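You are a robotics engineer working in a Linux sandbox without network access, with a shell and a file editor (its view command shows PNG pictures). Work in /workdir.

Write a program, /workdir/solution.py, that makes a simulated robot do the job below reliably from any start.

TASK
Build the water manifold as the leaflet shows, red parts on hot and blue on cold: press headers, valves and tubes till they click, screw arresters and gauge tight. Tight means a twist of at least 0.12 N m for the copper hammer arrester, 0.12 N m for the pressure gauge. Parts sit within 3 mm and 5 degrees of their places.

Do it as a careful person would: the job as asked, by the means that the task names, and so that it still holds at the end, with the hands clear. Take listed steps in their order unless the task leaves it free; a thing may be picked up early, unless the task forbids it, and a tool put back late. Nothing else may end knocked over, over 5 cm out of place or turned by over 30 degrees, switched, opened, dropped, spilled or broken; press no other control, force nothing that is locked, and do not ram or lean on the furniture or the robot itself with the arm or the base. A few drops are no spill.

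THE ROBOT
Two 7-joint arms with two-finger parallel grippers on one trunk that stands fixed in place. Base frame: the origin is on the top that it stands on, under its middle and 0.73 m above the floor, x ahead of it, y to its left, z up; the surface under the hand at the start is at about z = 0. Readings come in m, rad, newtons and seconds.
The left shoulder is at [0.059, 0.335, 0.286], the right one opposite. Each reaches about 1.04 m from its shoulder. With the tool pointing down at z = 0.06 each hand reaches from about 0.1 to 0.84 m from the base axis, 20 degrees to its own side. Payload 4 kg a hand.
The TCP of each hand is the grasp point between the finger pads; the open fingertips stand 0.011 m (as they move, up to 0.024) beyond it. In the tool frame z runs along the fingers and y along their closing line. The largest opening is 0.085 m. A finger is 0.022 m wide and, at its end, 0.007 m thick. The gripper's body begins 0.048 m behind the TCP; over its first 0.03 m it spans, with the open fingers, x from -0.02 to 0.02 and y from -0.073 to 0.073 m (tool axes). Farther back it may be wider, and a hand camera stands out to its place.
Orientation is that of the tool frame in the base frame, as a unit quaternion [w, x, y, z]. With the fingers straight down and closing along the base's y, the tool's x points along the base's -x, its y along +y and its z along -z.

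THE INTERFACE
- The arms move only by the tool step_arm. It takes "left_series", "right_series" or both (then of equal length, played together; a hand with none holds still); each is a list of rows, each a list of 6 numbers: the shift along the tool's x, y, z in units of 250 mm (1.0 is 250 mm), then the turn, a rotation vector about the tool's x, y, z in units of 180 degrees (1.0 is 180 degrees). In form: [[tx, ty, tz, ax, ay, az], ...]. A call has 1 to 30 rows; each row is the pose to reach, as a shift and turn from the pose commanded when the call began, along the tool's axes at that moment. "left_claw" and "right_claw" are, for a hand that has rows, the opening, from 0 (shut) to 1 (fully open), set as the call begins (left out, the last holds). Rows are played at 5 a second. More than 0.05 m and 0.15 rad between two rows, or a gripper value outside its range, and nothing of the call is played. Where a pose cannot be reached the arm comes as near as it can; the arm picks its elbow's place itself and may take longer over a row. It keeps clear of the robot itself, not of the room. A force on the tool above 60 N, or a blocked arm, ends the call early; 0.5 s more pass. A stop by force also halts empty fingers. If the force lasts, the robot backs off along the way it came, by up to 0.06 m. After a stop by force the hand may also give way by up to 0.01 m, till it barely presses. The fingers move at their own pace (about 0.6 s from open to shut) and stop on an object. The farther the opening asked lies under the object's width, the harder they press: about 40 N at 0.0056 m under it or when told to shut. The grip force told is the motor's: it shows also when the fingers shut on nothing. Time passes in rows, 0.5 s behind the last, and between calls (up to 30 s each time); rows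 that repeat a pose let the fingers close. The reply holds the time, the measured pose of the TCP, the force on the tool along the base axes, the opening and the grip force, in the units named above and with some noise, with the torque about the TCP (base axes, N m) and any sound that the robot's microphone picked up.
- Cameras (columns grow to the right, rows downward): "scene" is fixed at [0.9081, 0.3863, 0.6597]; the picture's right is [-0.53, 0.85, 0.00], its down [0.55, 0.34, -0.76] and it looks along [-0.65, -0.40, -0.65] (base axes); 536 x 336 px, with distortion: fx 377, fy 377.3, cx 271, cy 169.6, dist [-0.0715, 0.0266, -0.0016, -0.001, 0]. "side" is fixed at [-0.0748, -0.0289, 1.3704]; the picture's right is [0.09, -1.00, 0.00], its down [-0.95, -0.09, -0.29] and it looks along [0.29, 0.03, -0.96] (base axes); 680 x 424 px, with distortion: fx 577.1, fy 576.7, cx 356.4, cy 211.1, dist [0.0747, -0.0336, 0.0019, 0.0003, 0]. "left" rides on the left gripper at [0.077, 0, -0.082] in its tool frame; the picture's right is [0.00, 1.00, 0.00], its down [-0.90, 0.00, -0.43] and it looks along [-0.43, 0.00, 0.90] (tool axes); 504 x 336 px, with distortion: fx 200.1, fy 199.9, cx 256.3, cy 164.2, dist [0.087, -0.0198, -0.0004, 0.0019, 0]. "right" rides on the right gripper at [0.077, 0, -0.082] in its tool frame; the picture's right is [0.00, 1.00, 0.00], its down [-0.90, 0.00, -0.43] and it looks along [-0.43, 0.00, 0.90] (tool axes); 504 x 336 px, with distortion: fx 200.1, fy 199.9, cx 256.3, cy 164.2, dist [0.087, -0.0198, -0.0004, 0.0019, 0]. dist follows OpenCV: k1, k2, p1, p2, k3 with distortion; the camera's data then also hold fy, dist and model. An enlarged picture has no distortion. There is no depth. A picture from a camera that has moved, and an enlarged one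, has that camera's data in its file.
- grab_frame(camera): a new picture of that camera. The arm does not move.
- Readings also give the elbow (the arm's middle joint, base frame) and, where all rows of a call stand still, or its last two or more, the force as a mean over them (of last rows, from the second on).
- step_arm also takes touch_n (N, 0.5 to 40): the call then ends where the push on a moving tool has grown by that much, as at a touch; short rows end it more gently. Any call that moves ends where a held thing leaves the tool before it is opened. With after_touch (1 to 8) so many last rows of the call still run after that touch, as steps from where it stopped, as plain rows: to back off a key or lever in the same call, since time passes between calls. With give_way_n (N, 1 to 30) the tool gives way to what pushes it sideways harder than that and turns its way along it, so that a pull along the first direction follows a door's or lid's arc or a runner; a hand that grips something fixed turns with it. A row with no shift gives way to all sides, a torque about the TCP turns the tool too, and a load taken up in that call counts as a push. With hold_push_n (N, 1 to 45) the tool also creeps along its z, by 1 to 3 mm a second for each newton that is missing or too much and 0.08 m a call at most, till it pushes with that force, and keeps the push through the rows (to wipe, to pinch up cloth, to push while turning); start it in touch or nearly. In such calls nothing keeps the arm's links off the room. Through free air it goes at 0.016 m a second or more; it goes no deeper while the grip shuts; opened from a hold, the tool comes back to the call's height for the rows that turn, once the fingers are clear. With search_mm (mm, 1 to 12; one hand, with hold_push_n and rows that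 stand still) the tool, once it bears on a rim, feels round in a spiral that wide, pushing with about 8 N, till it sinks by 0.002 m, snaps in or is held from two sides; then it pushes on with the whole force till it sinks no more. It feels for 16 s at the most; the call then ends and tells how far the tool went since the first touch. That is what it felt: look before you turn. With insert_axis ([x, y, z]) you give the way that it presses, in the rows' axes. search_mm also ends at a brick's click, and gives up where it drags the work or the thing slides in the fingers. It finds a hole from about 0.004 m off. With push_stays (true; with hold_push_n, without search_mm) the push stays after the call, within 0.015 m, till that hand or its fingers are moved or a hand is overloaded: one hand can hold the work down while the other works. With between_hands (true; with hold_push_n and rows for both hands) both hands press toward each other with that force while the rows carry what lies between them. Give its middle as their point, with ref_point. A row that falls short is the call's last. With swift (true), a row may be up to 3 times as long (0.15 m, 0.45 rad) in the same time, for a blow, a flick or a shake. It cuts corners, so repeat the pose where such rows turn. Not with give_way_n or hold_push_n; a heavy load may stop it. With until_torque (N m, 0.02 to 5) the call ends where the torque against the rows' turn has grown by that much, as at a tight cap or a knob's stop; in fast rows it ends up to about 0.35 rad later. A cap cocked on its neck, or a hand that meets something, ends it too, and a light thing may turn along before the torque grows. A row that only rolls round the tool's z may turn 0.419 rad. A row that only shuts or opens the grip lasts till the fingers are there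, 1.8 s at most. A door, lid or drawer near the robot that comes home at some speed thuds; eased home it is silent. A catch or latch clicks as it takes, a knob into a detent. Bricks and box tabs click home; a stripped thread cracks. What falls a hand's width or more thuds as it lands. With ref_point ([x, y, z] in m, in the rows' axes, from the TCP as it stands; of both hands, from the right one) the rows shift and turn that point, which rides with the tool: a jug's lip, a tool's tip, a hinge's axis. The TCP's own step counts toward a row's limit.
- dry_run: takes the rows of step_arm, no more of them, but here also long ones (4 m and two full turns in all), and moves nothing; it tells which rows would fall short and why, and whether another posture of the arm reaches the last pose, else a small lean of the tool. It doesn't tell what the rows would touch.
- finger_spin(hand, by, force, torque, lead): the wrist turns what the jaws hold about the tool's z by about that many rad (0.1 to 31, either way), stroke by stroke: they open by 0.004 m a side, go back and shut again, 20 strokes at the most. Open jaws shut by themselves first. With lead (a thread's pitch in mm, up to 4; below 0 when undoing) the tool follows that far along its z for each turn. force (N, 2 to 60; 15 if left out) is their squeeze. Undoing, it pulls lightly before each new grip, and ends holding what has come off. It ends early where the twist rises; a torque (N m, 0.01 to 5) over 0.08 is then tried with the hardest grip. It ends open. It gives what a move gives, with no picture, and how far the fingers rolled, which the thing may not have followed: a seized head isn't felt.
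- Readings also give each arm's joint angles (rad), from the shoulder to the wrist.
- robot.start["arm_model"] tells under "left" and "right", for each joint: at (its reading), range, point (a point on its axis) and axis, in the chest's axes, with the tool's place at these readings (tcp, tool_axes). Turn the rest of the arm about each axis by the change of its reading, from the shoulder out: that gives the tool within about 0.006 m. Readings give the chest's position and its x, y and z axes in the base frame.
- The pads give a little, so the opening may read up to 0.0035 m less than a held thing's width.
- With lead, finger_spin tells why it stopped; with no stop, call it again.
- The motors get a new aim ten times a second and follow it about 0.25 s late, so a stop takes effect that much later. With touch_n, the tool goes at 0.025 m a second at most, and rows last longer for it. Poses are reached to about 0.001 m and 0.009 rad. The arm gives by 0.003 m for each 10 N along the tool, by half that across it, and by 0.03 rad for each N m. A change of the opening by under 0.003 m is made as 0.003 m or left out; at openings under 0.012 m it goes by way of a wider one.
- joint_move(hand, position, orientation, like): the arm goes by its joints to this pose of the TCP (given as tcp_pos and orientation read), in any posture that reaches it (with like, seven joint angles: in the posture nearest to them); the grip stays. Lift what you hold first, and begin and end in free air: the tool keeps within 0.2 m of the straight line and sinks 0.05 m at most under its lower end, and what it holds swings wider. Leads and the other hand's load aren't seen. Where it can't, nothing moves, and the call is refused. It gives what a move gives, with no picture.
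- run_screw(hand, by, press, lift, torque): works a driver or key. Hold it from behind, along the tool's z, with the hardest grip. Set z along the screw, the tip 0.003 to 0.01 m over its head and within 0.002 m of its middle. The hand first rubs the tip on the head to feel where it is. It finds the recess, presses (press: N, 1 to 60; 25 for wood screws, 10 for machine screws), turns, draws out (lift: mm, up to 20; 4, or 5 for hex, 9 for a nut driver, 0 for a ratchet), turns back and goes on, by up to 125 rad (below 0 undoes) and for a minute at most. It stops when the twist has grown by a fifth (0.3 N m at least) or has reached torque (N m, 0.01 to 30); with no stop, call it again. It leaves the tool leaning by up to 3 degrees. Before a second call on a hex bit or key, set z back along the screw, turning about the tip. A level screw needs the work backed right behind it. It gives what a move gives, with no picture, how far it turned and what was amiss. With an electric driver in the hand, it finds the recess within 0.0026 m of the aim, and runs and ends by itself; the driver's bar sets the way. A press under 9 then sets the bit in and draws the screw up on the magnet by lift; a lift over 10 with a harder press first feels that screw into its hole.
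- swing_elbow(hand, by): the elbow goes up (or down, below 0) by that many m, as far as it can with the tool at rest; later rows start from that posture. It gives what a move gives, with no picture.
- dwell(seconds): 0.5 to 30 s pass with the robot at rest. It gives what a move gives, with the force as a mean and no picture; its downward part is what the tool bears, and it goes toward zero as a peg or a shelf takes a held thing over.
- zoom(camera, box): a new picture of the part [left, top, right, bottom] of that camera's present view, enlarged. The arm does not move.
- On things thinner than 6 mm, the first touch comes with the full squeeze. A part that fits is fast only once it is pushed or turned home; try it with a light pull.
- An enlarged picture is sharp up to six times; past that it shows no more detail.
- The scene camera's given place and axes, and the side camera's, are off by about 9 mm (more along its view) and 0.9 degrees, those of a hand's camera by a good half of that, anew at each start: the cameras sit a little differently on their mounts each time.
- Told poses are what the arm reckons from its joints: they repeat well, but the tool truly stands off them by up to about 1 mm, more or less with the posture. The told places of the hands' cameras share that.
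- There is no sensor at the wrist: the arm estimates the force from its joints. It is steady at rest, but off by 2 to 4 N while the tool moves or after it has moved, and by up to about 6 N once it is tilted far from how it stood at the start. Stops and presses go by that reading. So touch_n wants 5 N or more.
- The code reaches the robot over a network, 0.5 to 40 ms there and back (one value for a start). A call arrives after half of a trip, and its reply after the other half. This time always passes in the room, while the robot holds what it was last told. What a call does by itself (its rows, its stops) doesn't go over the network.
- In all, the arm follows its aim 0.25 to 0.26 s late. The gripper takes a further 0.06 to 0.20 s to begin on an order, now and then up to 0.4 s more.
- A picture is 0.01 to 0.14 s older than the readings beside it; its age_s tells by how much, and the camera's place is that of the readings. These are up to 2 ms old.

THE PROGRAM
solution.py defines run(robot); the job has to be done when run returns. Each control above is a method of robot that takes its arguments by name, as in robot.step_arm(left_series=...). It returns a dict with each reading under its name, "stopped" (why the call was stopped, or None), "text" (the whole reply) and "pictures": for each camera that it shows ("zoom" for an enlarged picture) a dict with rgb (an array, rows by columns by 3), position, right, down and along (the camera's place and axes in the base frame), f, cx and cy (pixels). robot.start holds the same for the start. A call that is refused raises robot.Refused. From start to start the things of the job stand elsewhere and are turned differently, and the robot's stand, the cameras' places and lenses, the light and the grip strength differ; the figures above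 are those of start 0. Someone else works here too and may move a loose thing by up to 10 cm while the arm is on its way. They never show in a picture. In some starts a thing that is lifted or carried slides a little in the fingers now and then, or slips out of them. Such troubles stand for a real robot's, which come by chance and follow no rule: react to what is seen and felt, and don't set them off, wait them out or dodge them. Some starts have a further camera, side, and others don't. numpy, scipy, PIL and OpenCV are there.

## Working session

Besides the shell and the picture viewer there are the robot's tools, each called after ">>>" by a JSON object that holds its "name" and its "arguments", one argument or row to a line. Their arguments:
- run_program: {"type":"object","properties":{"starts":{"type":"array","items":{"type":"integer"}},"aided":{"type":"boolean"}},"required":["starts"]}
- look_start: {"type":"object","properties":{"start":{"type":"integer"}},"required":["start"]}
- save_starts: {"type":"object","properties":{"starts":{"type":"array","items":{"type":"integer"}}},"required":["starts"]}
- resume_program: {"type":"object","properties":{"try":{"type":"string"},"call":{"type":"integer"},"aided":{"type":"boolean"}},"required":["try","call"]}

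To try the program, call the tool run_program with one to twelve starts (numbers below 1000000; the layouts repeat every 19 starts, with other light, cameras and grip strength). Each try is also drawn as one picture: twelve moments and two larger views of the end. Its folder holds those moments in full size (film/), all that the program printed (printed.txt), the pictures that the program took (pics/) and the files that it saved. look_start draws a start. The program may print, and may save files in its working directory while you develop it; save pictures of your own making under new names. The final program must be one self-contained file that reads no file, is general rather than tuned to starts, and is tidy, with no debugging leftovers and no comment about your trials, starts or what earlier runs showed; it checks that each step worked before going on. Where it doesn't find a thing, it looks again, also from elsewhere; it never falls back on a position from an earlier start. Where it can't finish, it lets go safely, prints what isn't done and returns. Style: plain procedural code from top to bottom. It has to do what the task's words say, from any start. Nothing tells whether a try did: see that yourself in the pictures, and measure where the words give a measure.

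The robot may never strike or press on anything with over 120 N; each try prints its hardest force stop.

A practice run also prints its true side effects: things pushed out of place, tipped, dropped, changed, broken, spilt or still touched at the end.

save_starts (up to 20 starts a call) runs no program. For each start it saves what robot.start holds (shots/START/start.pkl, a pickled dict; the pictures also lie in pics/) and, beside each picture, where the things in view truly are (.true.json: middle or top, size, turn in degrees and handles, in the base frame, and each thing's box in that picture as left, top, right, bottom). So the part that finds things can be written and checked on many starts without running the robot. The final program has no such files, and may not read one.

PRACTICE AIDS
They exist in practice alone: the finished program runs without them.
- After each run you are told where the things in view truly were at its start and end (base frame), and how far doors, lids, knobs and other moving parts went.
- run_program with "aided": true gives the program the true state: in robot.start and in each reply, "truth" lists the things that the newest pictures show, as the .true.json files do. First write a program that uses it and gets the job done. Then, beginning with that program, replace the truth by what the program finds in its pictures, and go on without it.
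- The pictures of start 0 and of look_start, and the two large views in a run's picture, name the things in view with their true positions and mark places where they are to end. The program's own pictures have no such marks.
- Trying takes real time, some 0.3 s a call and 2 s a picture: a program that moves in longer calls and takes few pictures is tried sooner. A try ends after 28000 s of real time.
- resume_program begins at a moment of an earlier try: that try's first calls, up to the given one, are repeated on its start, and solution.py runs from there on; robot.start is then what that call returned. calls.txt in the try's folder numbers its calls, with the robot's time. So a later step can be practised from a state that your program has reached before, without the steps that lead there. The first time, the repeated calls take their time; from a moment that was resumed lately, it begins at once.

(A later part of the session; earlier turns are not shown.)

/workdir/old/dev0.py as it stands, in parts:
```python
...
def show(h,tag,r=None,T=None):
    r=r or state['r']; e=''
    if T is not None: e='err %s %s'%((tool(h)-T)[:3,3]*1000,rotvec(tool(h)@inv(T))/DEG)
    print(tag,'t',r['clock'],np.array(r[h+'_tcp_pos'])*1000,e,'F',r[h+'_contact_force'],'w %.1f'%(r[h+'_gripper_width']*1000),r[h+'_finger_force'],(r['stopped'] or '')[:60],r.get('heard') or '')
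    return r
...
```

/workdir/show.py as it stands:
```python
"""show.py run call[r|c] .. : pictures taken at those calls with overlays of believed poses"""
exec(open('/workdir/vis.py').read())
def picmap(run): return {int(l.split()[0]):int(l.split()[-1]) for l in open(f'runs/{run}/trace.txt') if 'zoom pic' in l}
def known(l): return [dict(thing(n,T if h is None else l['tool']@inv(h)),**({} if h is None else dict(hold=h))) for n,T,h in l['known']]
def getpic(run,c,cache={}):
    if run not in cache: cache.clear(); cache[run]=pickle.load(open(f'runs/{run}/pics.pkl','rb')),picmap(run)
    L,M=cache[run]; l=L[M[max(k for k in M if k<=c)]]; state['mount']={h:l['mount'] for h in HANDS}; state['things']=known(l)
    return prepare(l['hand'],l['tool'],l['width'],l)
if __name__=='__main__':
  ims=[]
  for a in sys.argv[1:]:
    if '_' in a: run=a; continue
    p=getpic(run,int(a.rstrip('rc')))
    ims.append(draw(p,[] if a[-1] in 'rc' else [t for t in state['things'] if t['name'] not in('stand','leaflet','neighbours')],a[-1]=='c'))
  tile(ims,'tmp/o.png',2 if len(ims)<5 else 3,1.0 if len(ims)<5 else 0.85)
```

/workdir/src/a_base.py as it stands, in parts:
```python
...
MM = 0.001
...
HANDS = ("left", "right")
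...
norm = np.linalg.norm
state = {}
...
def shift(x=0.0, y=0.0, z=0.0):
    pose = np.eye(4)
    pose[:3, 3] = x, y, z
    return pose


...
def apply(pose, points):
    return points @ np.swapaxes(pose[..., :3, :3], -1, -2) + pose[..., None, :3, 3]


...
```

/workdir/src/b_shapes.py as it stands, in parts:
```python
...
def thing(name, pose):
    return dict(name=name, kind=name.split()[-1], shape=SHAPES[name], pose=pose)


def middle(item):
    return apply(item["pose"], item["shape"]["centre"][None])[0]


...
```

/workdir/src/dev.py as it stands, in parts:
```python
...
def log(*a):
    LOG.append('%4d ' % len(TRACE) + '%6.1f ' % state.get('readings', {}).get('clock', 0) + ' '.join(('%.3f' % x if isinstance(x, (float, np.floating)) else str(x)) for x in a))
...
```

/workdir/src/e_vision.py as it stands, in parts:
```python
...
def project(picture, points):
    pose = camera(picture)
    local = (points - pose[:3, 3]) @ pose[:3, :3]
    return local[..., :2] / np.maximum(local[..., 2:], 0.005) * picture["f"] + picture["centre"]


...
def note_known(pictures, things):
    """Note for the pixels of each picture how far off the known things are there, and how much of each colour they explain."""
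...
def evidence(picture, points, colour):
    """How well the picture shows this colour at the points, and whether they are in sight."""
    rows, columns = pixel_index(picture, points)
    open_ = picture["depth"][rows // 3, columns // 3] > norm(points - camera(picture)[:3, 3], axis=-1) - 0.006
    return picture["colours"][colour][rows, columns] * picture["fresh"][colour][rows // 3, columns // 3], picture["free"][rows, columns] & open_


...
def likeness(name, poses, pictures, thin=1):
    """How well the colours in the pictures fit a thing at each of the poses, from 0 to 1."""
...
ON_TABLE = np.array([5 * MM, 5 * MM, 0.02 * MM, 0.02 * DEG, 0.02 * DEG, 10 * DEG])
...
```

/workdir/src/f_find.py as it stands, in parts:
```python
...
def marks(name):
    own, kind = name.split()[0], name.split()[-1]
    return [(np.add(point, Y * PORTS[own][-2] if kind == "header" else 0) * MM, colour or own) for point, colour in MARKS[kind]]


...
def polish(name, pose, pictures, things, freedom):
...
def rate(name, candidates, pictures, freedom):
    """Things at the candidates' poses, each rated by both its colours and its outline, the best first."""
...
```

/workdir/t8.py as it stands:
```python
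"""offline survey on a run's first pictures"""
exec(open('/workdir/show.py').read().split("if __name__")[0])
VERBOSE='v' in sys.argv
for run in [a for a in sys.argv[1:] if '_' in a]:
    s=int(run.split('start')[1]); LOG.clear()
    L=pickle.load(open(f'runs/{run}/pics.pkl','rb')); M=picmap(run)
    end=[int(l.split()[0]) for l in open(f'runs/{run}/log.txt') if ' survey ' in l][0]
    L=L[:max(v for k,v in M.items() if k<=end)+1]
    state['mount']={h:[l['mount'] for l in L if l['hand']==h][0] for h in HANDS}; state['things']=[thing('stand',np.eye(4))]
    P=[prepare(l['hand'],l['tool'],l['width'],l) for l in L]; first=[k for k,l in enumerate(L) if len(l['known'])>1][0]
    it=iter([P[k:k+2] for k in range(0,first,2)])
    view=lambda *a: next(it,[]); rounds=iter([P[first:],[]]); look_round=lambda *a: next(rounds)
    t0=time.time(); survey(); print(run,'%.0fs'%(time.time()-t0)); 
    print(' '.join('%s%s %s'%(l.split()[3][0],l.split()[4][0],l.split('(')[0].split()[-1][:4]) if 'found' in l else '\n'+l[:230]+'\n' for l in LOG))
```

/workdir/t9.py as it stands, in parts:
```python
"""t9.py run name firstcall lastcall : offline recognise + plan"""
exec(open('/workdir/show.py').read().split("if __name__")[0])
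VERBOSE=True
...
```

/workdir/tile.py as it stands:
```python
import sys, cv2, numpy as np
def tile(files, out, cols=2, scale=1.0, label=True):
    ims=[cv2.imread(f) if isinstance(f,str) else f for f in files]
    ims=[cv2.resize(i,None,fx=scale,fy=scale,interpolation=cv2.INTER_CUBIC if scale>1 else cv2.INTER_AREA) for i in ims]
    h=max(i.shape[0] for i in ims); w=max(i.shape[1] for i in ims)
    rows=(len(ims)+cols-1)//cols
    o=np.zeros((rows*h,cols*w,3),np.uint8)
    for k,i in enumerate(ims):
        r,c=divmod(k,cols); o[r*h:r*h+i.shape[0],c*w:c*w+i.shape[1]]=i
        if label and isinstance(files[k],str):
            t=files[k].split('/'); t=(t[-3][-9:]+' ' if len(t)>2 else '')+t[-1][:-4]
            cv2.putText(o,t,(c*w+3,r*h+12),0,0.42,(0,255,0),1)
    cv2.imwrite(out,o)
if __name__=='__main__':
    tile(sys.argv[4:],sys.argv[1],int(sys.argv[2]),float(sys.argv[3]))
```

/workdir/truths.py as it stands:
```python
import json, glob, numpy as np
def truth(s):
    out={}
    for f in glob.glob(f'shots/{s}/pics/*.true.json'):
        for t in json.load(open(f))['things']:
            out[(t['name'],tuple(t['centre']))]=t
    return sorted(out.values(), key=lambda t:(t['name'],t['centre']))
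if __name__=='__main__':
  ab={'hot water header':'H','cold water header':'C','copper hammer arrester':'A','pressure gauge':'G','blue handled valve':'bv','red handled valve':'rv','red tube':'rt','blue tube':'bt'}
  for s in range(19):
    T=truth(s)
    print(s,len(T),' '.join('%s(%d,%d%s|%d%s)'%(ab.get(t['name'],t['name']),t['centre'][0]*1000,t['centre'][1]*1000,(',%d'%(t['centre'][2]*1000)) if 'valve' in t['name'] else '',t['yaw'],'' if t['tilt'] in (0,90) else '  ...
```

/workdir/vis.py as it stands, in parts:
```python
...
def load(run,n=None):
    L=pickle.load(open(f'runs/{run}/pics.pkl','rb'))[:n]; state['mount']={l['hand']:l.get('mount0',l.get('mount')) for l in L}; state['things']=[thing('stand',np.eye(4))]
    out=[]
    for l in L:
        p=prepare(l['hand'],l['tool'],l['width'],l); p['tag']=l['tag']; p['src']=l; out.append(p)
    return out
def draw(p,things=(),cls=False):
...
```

```bash
cd /workdir && for s in 2 6; do grep -E "found|survey" runs/017_start$s/log.txt | head -18 | cut -c1-110; done; (python t8.py 017_start2 v > tmp/a.txt 2>&1 &  python t8.py 017_start6 v > tmp/b.txt 2>&1; wait); grep -E "cand (arrester|blue valve)" tmp/a.txt | head -20 | cut -c1-150;  grep -E "cand (blue rack)" tmp/b.txt | head -20 | cut -c1-150
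```

```text
  38   61.2 found red rack 0.589 (300.8 341.4 -0.0 | 1.0 0.0 -0.0)
  38   61.2 found blue rack 0.625 (300.1 -288.6 0.0 | 179.9 0.0 0.0)
  38   61.2 found arrester 0.604 (363.9 229.0 13.4 | -156.9 90.0 9.2)
  38   61.2 found arrester 0.371 (-86.0 -564.0 13.5 | 108.4 90.0 18.4)
  38   61.2 found blue header 0.520 (482.5 37.0 -0.0 | -0.6 0.0 0.0)
  38   61.2 found red header 0.628 (426.1 53.5 -0.0 | 2.2 0.0 -0.0)
  38   61.2 found red valve 0.643 (570.2 309.0 12.6 | -129.3 17.0 90.0)
  38   61.2 found red valve 0.547 (192.1 144.9 12.6 | -35.8 17.0 90.0)
  38   61.2 found red valve 0.536 (386.4 237.9 12.6 | 81.8 17.0 90.0)
  38   61.2 found blue valve 0.689 (425.0 -164.2 12.6 | 10.4 17.0 90.0)
  38   61.2 found blue valve 0.612 (435.1 -265.7 12.6 | -6.9 17.0 90.0)
  38   61.2 found gauge 0.537 (556.4 -266.5 0.0 | -3.0 -0.0 0.0)
  38   61.2 survey [0.91 0.78 0.82 0.93 0.48 0.8  0.87 0.91 0.82 0.89 0.92 0.95 0.56] (285.6 26.8 -0.0 | 0.0 -
  77  166.0 found blue valve 0.665 (226.8 -389.8 12.6 | -42.7 17.0 90.0)
  77  166.0 survey [0.88 0.75 0.83 0.93 0.47 0.82 0.87 0.91 0.82 0.89 0.92 0.94 0.57 0.89] (285.5 26.6 -0.0 | 
 217  619.7 found arrester 0.712 (474.1 -129.9 13.4 | -73.4 90.0 162.1)
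  38   61.5 found red rack 0.613 (300.7 392.1 -0.0 | -179.8 -0.0 0.0)
  38   61.5 found arrester 0.705 (219.9 338.5 13.4 | 154.3 90.0 178.6)
  38   61.5 found arrester 0.661 (432.8 -241.2 13.5 | 50.9 90.0 84.8)
  38   61.5 found blue header 0.593 (456.2 92.6 0.0 | 0.0 0.0 0.0)
  38   61.5 found red header 0.641 (408.4 36.4 0.0 | 1.1 -0.0 0.0)
  38   61.5 found red valve 0.674 (138.1 293.4 12.6 | 15.7 17.0 90.0)
  38   61.5 found red valve 0.653 (351.9 329.4 12.6 | 27.9 17.0 90.0)
  38   61.5 found red valve 0.510 (54.4 164.3 12.6 | 177.6 17.0 90.0)
  38   61.5 found blue valve 0.766 (469.8 -166.5 12.7 | -176.3 17.0 90.0)
  38   61.5 found blue valve 0.661 (163.8 -86.7 12.7 | 155.1 17.0 90.0)
  38   61.5 found blue valve 0.645 (280.1 -181.2 12.7 | 75.3 17.0 90.0)
  38   61.5 found gauge 0.539 (298.0 -103.1 0.0 | 1.6 -0.0 -0.0)
  38   61.5 survey [0.88 0.79 0.94 0.88 0.87 0.91 0.9  0.94 0.91 0.95 0.86 0.86 0.6 ] (285.5 76.4 0.0 | -0.1 -
  79  173.1 found blue rack 0.635 (299.4 -238.5 0.1 | -0.1 0.0 0.0)
  79  173.1 survey [0.83 0.76 0.96 0.89 0.88 0.9  0.92 0.93 0.93 0.93 0.88 0.89 0.6  0.8 ] (285.3 76.5 0.0 | -
 374 1065.7 found red valve 0.714 (163.3 -78.0 12.6 | 179.4 17.0 90.0)
 482 1312.5 found red valve 0.648 (360.5 320.7 12.6 | 26.7 17.0 90.0)
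   0    0.0    cand arrester 0.655 [  0.84   0.72   0.78 435.  ] 0.033 (363.7 229.5 13.4 | -155.1 90.0 10.7)
   0    0.0    cand arrester 0.274 [  0.7    0.58   0.39 102.  ] 0.039 (-86.3 -550.8 13.5 | 104.9 90.0 15.3)
   0    0.0    cand arrester 0.256 [  0.6    0.68   0.42 484.  ] -10.325 (403.4 234.0 13.4 | 18.8 90.0 -170.8)
   0    0.0    cand arrester 0.251 [  0.84   0.5    0.3  102.  ] 0.039 (-86.3 -564.8 13.5 | 105.0 90.0 15.4)
   0    0.0    cand arrester 0.238 [  0.66   0.47   0.36 113.  ] 0.034 (-86.1 8.4 13.4 | 90.0 90.0 180.0)
   0    0.0    cand arrester 0.199 [  0.62   0.43   0.32 130.  ] 0.034 (-89.7 -114.1 13.4 | 89.3 90.0 7.0)
   0    0.0    cand arrester 0.086 [  0.55   0.41   0.16 481.  ] 0.037 (429.4 -192.0 13.5 | 47.8 90.0 15.3)
   0    0.0    cand arrester 0.028 [ 0.54  0.28  0.05 55.  ] 0.039 (-102.8 -574.3 13.5 | -138.5 90.0 172.6)
   0    0.0    cand arrester 0.011 [ 0.6   0.12  0.02 59.  ] 0.031 (-35.5 384.7 13.4 | -137.3 90.0 0.0)
   0    0.0    cand blue valve 0.660 [   0.79    0.87    0.83 1168.  ] 0.002 (425.0 -164.2 12.6 | 10.4 17.0 90.0)
   0    0.0    cand blue valve 0.619 [  0.75   0.85   0.82 776.  ] 0.002 (435.0 -265.7 12.6 | -6.8 17.0 90.0)
   0    0.0    cand blue valve 0.383 [   0.66    0.61    0.58 1119.  ] -9.973 (432.8 -164.5 12.6 | -2.4 17.0 90.0)
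   0    0.0    cand blue valve 0.259 [  0.6    0.55   0.43 757.  ] -8.087 (446.4 -270.8 12.6 | -32.9 17.0 90.0)
   0    0.0    cand blue valve 0.130 [  0.52   0.46   0.25 125.  ] -0.002 (-83.7 -20.3 12.6 | 174.0 17.0 90.0)
   0    0.0    cand blue valve 0.101 [ 0.73  0.34  0.14 78.  ] 0.002 (195.5 -430.4 0.0 | 13.0 -0.0 0.0)
   0    0.0    cand blue valve 0.096 [ 0.82  0.29  0.12 66.  ] 0.002 (195.7 -429.7 0.0 | -15.8 -0.0 0.0)
   0    0.0    cand blue valve 0.095 [ 0.77  0.22  0.12 66.  ] 0.002 (195.6 -430.5 0.0 | -38.2 -0.0 0.0)
   0    0.0    cand blue valve 0.093 [ 0.72  0.23  0.13 80.  ] 0.002 (195.1 -429.7 0.0 | -65.7 0.0 0.0)
   0    0.0    cand blue valve 0.066 [  0.62   0.27   0.11 105.  ] 0.002 (192.8 -426.9 0.0 | -147.3 0.0 -0.0)
   0    0.0    cand blue valve 0.013 [ 0.16  0.43  0.08 70.  ] 0.002 (204.2 -413.6 0.0 | -156.3 -0.0 -0.0)
   0    0.0    cand blue rack 0.241 [  0.62   0.46   0.39 810.  ] 0.030 (301.7 -215.4 0.0 | -23.6 0.0 0.0)
   0    0.0    cand blue rack 0.204 [  0.41   0.52   0.5  742.  ] 0.029 (240.4 -239.3 0.0 | -1.4 -0.0 -0.0)
   0    0.0    cand blue rack 0.192 [  0.43   0.44   0.45 742.  ] 0.029 (240.4 -238.3 0.0 | 12.9 -0.0 0.0)
   0    0.0    cand blue rack 0.153 [  0.49   0.45   0.31 860.  ] 0.029 (312.8 -200.4 0.0 | -38.1 -0.0 -0.0)
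   0    0.0    cand blue rack 0.122 [  0.37   0.39   0.33 726.  ] 0.029 (240.1 -239.1 0.0 | -29.1 -0.0 0.0)
   0    0.0    cand blue rack 0.212 [  0.42   0.52   0.5  725.  ] 0.083 (240.1 -238.9 0.1 | -1.8 0.0 -0.0)
   0    0.0    cand blue rack 0.194 [  0.46   0.41   0.42 698.  ] -0.174 (240.4 -235.8 0.1 | 11.4 -0.0 0.0)
   0    0.0    cand blue rack 0.168 [  0.54   0.42   0.31 786.  ] -1.471 (310.0 -200.9 0.1 | -39.4 0.0 -0.0)
   0    0.0    cand blue rack 0.125 [  0.38   0.37   0.33 736.  ] 0.083 (240.1 -238.7 0.1 | -28.6 0.0 0.0)
   0    0.0    cand blue rack 0.093 [  0.33   0.34   0.28 808.  ] 0.083 (240.4 -238.7 0.1 | -52.4 -0.0 0.0)
   0    0.0    cand blue rack 0.068 [  0.33   0.29   0.21 921.  ] -0.070 (241.4 -178.7 0.1 | -91.3 0.0 0.0)
```

```bash
cd /workdir && cat show.py vis.py | head -80; python - <<'E'
import json,glob
for s in (2,6):
    seen={}
    for f in glob.glob(f'shots/{s}/pics/*.true.json'):
        d=json.load(open(f))
        L=d if isinstance(d,list) else d.get('things') or list(d.values())[0]
        for t in L:
            if 'arrester' in t['name'] or 'rack' in t['name'] or 'blue valve' in t['name']: seen[t['name']]=(t.get('centre'),t.get('tilt'))
    print(s,seen)
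E
```

```text
"""show.py run call[r|c] .. : pictures taken at those calls with overlays of believed poses"""
exec(open('/workdir/vis.py').read())
def picmap(run): return {int(l.split()[0]):int(l.split()[-1]) for l in open(f'runs/{run}/trace.txt') if 'zoom pic' in l}
def known(l): return [dict(thing(n,T if h is None else l['tool']@inv(h)),**({} if h is None else dict(hold=h))) for n,T,h in l['known']]
def getpic(run,c,cache={}):
    if run not in cache: cache.clear(); cache[run]=pickle.load(open(f'runs/{run}/pics.pkl','rb')),picmap(run)
    L,M=cache[run]; l=L[M[max(k for k in M if k<=c)]]; state['mount']={h:l['mount'] for h in HANDS}; state['things']=known(l)
    return prepare(l['hand'],l['tool'],l['width'],l)
if __name__=='__main__':
  ims=[]
  for a in sys.argv[1:]:
    if '_' in a: run=a; continue
    p=getpic(run,int(a.rstrip('rc')))
    ims.append(draw(p,[] if a[-1] in 'rc' else [t for t in state['things'] if t['name'] not in('stand','leaflet','neighbours')],a[-1]=='c'))
  tile(ims,'tmp/o.png',2 if len(ims)<5 else 3,1.0 if len(ims)<5 else 0.85)
import pickle,sys,glob,os
os.chdir('/workdir')
for f in sorted(glob.glob('src/[a-h]_*.py'))+['src/dev.py']: exec(compile(open(f).read(),f,'exec'))
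from tile import tile
from truths import truth
def load(run,n=None):
    L=pickle.load(open(f'runs/{run}/pics.pkl','rb'))[:n]; state['mount']={l['hand']:l.get('mount0',l.get('mount')) for l in L}; state['things']=[thing('stand',np.eye(4))]
    out=[]
    for l in L:
        p=prepare(l['hand'],l['tool'],l['width'],l); p['tag']=l['tag']; p['src']=l; out.append(p)
    return out
def draw(p,things=(),cls=False):
    im=np.ascontiguousarray(p['raw'][:,:,::-1])
    if cls:
        pal=dict(red=(0,0,255),copper=(0,110,255),brass=(0,255,255),wood=(0,120,0),blue=(255,0,0),dark=(120,0,120),white=(255,255,255))
        st=np.stack([p['colours'][k]*(0.6 if k in('table','wood') else 1) for k in pal],-1)
        im=(np.array(list(pal.values()))[st.argmax(-1)]*np.stack([p['colours'][k] for k in pal],-1).max(-1)[...,None]).astype(np.uint8)
    for t in things:
        for s in t['shape']['solids']:
            h=cv2.convexHull((project(p,apply(t['pose'],s['points'])).clip(-2000,2000)*16).astype(np.int32))
            cv2.polylines(im,[h],True,(0,255,0),1,cv2.LINE_AA,4)
    return im
2 {'copper hammer arrester': ([0.477, -0.142, 0.05], 0)}
6 {'copper hammer arrester': ([0.475, -0.268, 0.014], 90)}
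```

```bash
cd /workdir && cat > tmp/d2.py <<'E'
exec(open('/workdir/show.py').read().split("if __name__")[0])
run,name=sys.argv[1],sys.argv[2].replace('_',' '); T=shift(*[float(x)*MM for x in sys.argv[3:6]])
M=picmap(run); end=[int(l.split()[0]) for l in open(f'runs/{run}/log.txt') if ' survey ' in l][0]
P=[getpic(run,c) for c in M if c<=end]
getpic(run,min(k for k in M if k>end+3)); state['mount']={h:[l['mount'] for l in pickle.load(open(f'runs/{run}/pics.pkl','rb')) if l['hand']==h][-1] for h in HANDS}
state['things']=[t for t in state['things'] if norm(middle(t)-T[:3,3])>0.11]
it=thing(name,T); note_known(P,state['things'])
vis=[p for p in P if (np.abs(project(p,middle(it))-p['size']/2)<p['size']/2+20).all()]
print(len(vis),likeness(name,T[None],P),[round(likeness(name,T[None],[p])[0],2) for p in vis])
pt,col=marks(name)[0]
print([np.round(evidence(p,apply(T,pt[None]),col),2).ravel() for p in vis])
print([(i['rating'],i['dev']) for i in rate(name,[polish(name,T,P,state['things'],ON_TABLE)],P,ON_TABLE)])
tile([draw(p,[it]) for p in vis[:4]]+[draw(p,[],True) for p in vis[:4]],'tmp/o.png',4,0.75)
E
python tmp/d2.py 017_start2 arrester 477 -142 0
```

```text
8 [0.54] [np.float64(0.35), np.float64(0.27), np.float64(0.53), np.float64(0.61), np.float64(0.61), np.float64(0.53), np.float64(0.43), np.float64(0.47)]
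[array([1., 0.]), array([1., 0.]), array([1., 0.]), array([1., 1.]), array([1., 1.]), array([1., 1.]), array([0., 0.]), array([1., 1.])]
[(np.float64(0.39575182698358635), array([  0.53,   0.93,   0.75, 253.  ]))]
```

View /workdir/tmp/o.png

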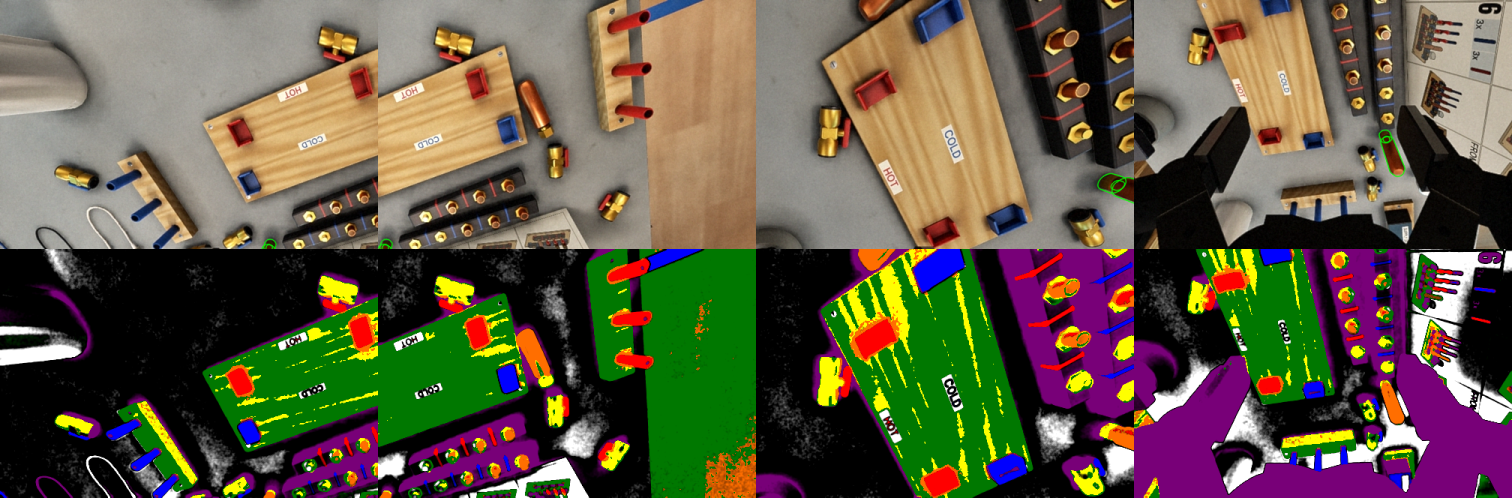

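```bash
cd /workdir && cat >> tmp/d2.py <<'E'
out=[]
for p in vis[2:8]:
    c=project(p,middle(it)).clip([50,50],p['size']-50).astype(int)
    out.append(cv2.resize(np.ascontiguousarray(p['raw'][c[1]-50:c[1]+50,c[0]-50:c[0]+50,::-1]),None,fx=3,fy=3,interpolation=cv2.INTER_CUBIC))
tile(out,'tmp/o.png',6,0.85)
E
python tmp/d2.py 017_start2 arrester 477 -142 0 >/dev/null; grep -n -i "arrester" runs/017_start2/log.txt | head -20 | cut -c1-170; ls runs/017_start2; python - <<'E'
import json,glob
for f in glob.glob(f'/workdir/shots/2/pics/*.true.json'):
    d=json.load(open(f))
    L=d if isinstance(d,list) else d.get('things') or list(d.values())[0]
    for t in L:
        if 'arrester' in t['name']: print(f[-22:],t)
E
```

```text
4:  38   61.2 found arrester 0.604 (363.9 229.0 13.4 | -156.9 90.0 9.2)
5:  38   61.2 found arrester 0.371 (-86.0 -564.0 13.5 | 108.4 90.0 18.4)
14:  38   61.2 survey [0.91 0.78 0.82 0.93 0.48 0.8  0.87 0.91 0.82 0.89 0.92 0.95 0.56] (285.6 26.8 -0.0 | 0.0 -0.0 -0.0) ['(73.3 3.1 -86.2 | 90.6 0.1 -25.6)', '(69.3 -1
16:  77  166.0 survey [0.88 0.75 0.83 0.93 0.47 0.82 0.87 0.91 0.82 0.89 0.92 0.94 0.57 0.89] (285.5 26.6 -0.0 | -0.1 -0.0 -0.0) ['(74.1 3.0 -86.2 | 90.6 0.1 -25.7)', '(6
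44: 135  382.5 move arrester table right 7.519 (325.9 224.5 33.1 | -162.8 19.5 -167.3) -> (435.3 -23.6 -0.0 | 100.0 0.0 0.0)
45: 140  395.5 measure arrester 0.944 0.641 (-0.0 1.0 -0.8 | 0.0 0.0 0.4) E[1.7 0.1 -0.6 y12 t90 z[0, 27]]
46: 143  399.4 grip arrester 26.800 E[1.7 0.1 -0.6 y102 t90 z[0, 27]]
48: 150  416.3 set down arrester -0.343 E[-0.7 0.4 -0.3 y-80 t0 z[0, 100]]
49: 152  419.5 move arrester place right 0.184 (435.3 -23.6 99.1 | -20.0 0.0 180.0) -> (328.5 -27.6 52.0 | 120.0 0.0 -0.0)
50: 157  434.4 measure arrester 0.868 0.362 (-1.0 -0.3 0.0 | 3.7 0.0 -0.0) E[-0.2 -0.5 -0.3 y-80 t0 z[0, 100]]
51: 160  438.4 grip arrester 26.800 E[-0.2 -0.5 -0.3 y-80 t0 z[0, 100]]
54: 166  444.3 touch arrester (-0.2 -0.1 5.4 | -0.2 -0.0 0.0)
57: 170  537.2 fastened arrester True E[0.0 -0.2 -0.3 y-54 t0 z[52, 152]]
58: 170  537.2 move arrester table right 7.522 (-85.5 -506.6 28.6 | -90.7 20.0 -180.0) -> (524.3 -343.4 13.5 | 90.3 90.0 1.0)
59: 175  551.3 measure arrester 0.341 0.478 (-0.0 9.2 6.3 | 0.0 0.0 -0.6) E[-423.2 -474.8 -88.5 y-54 t0 z[52, 152]]
60: 217  619.7 found arrester 0.712 (474.1 -129.9 13.4 | -73.4 90.0 162.1)
61: 217  619.7 move arrester table right 3.598 (440.6 -73.7 33.1 | 128.8 19.5 -167.3) -> (135.1 -143.1 -0.0 | 160.0 0.0 0.0)
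62: 220  625.9 measure arrester 0.941 0.432 (-0.0 0.1 0.8 | 0.0 0.0 -0.0) E[0.4 -1.3 -0.6 y35 t90 z[-2, 30]]
63: 223  629.8 grip arrester 26.800 E[1.4 -0.3 0.4 y35 t90 z[-3, 30]]
65: 230  644.8 set down arrester -0.432 E[0.1 -0.1 -0.3 y147 t0 z[0, 100]]
calls.txt
film
film.png
log.txt
pics
pics.pkl
printed.txt
snaps.pkl
solution.py
trace.txt
ics/000_side.true.json {'name': 'copper hammer arrester', 'centre': [0.314, 0.217, 0.014], 'size': [0.027, 0.027, 0.1], 'yaw': 12.0, 'tilt': 90, 'foot_top_z': [0.0, 0.027], 'box': [247, 157, 266, 205]}
ics/000_side.true.json {'name': 'copper hammer arrester', 'centre': [0.477, -0.142, 0.05], 'size': [0.027, 0.027, 0.1], 'yaw': 101.0, 'tilt': 0, 'foot_top_z': [0.0, 0.1], 'box': [434, 141, 454, 170]}
cs/000_scene.true.json {'name': 'copper hammer arrester', 'centre': [0.314, 0.217, 0.014], 'size': [0.027, 0.027, 0.1], 'yaw': 12.0, 'tilt': 90, 'foot_top_z': [0.0, 0.027], 'box': [247, 127, 274, 134]}
cs/000_scene.true.json {'name': 'copper hammer arrester', 'centre': [0.477, -0.142, 0.05], 'size': [0.027, 0.027, 0.1], 'yaw': 101.0, 'tilt': 0, 'foot_top_z': [0.0, 0.1], 'box': [303, 172, 315, 202]}
cs/000_right.true.json {'name': 'copper hammer arrester', 'centre': [0.314, 0.217, 0.014], 'size': [0.027, 0.027, 0.1], 'yaw': 12.0, 'tilt': 90, 'foot_top_z': [0.0, 0.027]}
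cs/000_right.true.json {'name': 'copper hammer arrester', 'centre': [0.477, -0.142, 0.05], 'size': [0.027, 0.027, 0.1], 'yaw': 101.0, 'tilt': 0, 'foot_top_z': [0.0, 0.1], 'box': [310, 95, 349, 127]}
ics/000_left.true.json {'name': 'copper hammer arrester', 'centre': [0.314, 0.217, 0.014], 'size': [0.027, 0.027, 0.1], 'yaw': 12.0, 'tilt': 90, 'foot_top_z': [0.0, 0.027], 'box': [288, -9, 307, -3]}
ics/000_left.true.json {'name': 'copper hammer arrester', 'centre': [0.477, -0.142, 0.05], 'size': [0.027, 0.027, 0.1], 'yaw': 101.0, 'tilt': 0, 'foot_top_z': [0.0, 0.1], 'box': [-15, 78, 60, 110]}
```

View /workdir/tmp/o.png

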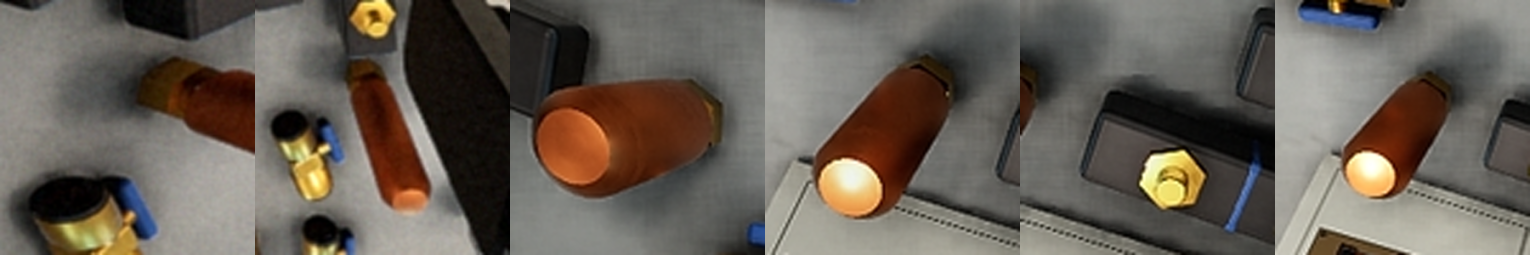

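```bash
cd /workdir && sed -i '/^out=\[\]/,$d' tmp/d2.py && python tmp/d2.py 017_start6 blue_rack 299.4 -238.5 0
```

```text
3 [0.778] [np.float64(0.73), np.float64(0.63), np.float64(0.75)]
[array([1., 1.]), array([0., 0.]), array([1., 0.])]
[(np.float64(0.7090279995168012), array([   0.8 ,    0.8 ,    0.89, 1155.  ]))]
```

View /workdir/tmp/o.png

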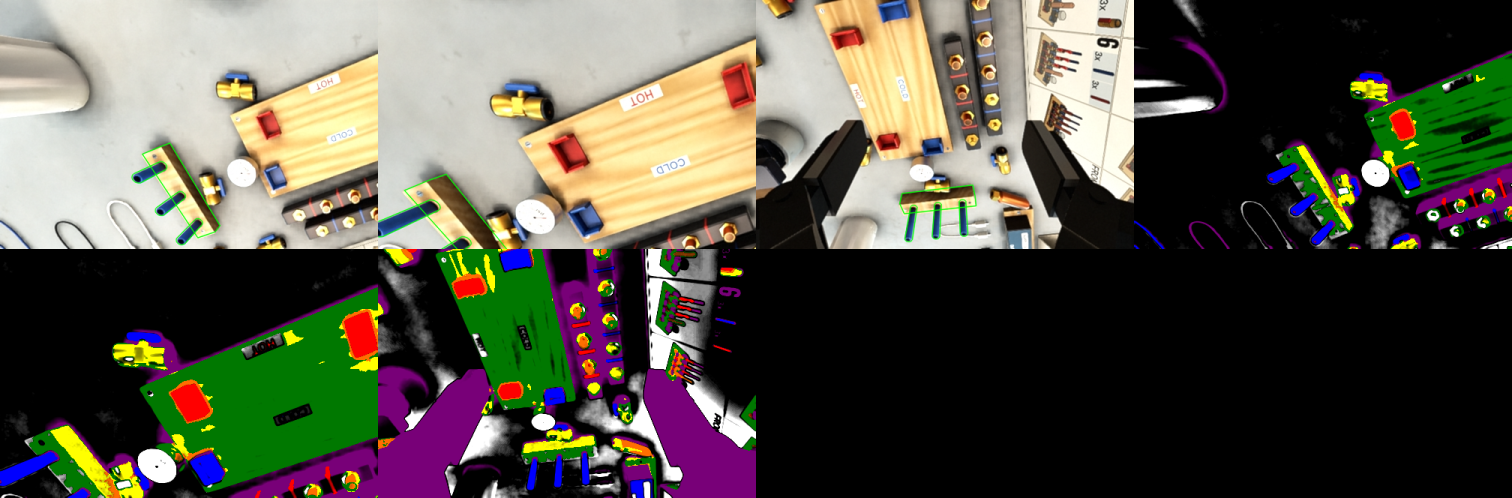

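```bash
cd /workdir && head -40 runs/017_start6/trace.txt | grep -v "zoom" | cut -c1-90; python show.py 017_start6 23r 24r 26r 27r 29r 30r 32r 33r 35r 36r 37r 38r; python - <<'E'
import cv2
im=cv2.imread('/workdir/tmp/o.png'); print(im.shape)
E
```

```text
   1    7.8 joint_ r  (175.3 -623.1 404.1 | -68.5 -0.1 -179.9) F[4.0, 0.6, -2.2] w85.1  
   2   10.4 joint_ l  (286.8 54.0 410.2 | 160.0 0.1 179.9) F[-0.5, -0.4, -1.8] w85.1  
   5   13.1 joint_ l  (296.6 123.7 272.0 | 160.0 0.1 179.9) F[-0.4, -0.9, -0.4] w85.1  
   8   16.5 joint_ l  (485.4 372.0 272.9 | -100.0 -0.0 179.8) F[-0.4, -0.2, -1.3] w85.1  
  11   22.4 joint_ l  (229.0 377.0 242.2 | -0.3 29.8 179.8) F[1.2, -0.8, 0.2] w85.1  
  14   29.6 joint_ l  (162.4 164.6 272.2 | 79.8 -0.1 -179.9) F[0.7, -2.1, 0.0] w85.1  
  17   31.9 joint_ l  (402.6 166.7 272.2 | 79.7 0.1 179.9) F[-0.6, -1.9, -2.0] w85.1  
  21   38.5 joint_ l  (175.1 622.2 404.1 | 68.9 -0.1 179.8) F[-0.5, -2.1, -2.0] w85.1  
  22   42.2 joint_ r  (429.7 -371.1 342.8 | 25.7 -0.1 179.9) F[2.0, -1.8, -3.2] w85.1  
  23   45.7 joint_ r  (291.0 17.6 272.7 | 119.8 0.2 -179.9) F[1.7, -1.1, -2.1] w85.1  
  26   49.4 joint_ r  (477.2 -205.2 272.7 | 19.7 0.1 -179.8) F[1.6, 1.3, -2.7] w85.1  
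  29   51.8 joint_ r  (167.1 -224.1 266.5 | -0.0 14.8 179.9) F[2.3, -1.2, -1.7] w85.1  
  32   59.4 joint_ r  (163.9 -12.0 272.9 | -79.9 -0.1 179.9) F[2.6, -2.9, -1.5] w85.1  
  35   61.5 joint_ r  (411.7 -11.4 272.7 | -120.1 -0.1 179.9) F[-0.4, 0.2, -1.8] w85.1  
  39   93.7 joint_ r  (449.9 -431.1 344.7 | -94.6 4.9 -179.5) F[3.4, 1.3, -2.0] w85.1  
  40   98.2 joint_ r  (175.7 -622.9 404.1 | -68.8 -0.1 -179.8) F[3.4, 0.0, -0.8] w85.1  
(1128, 1284, 3)
```

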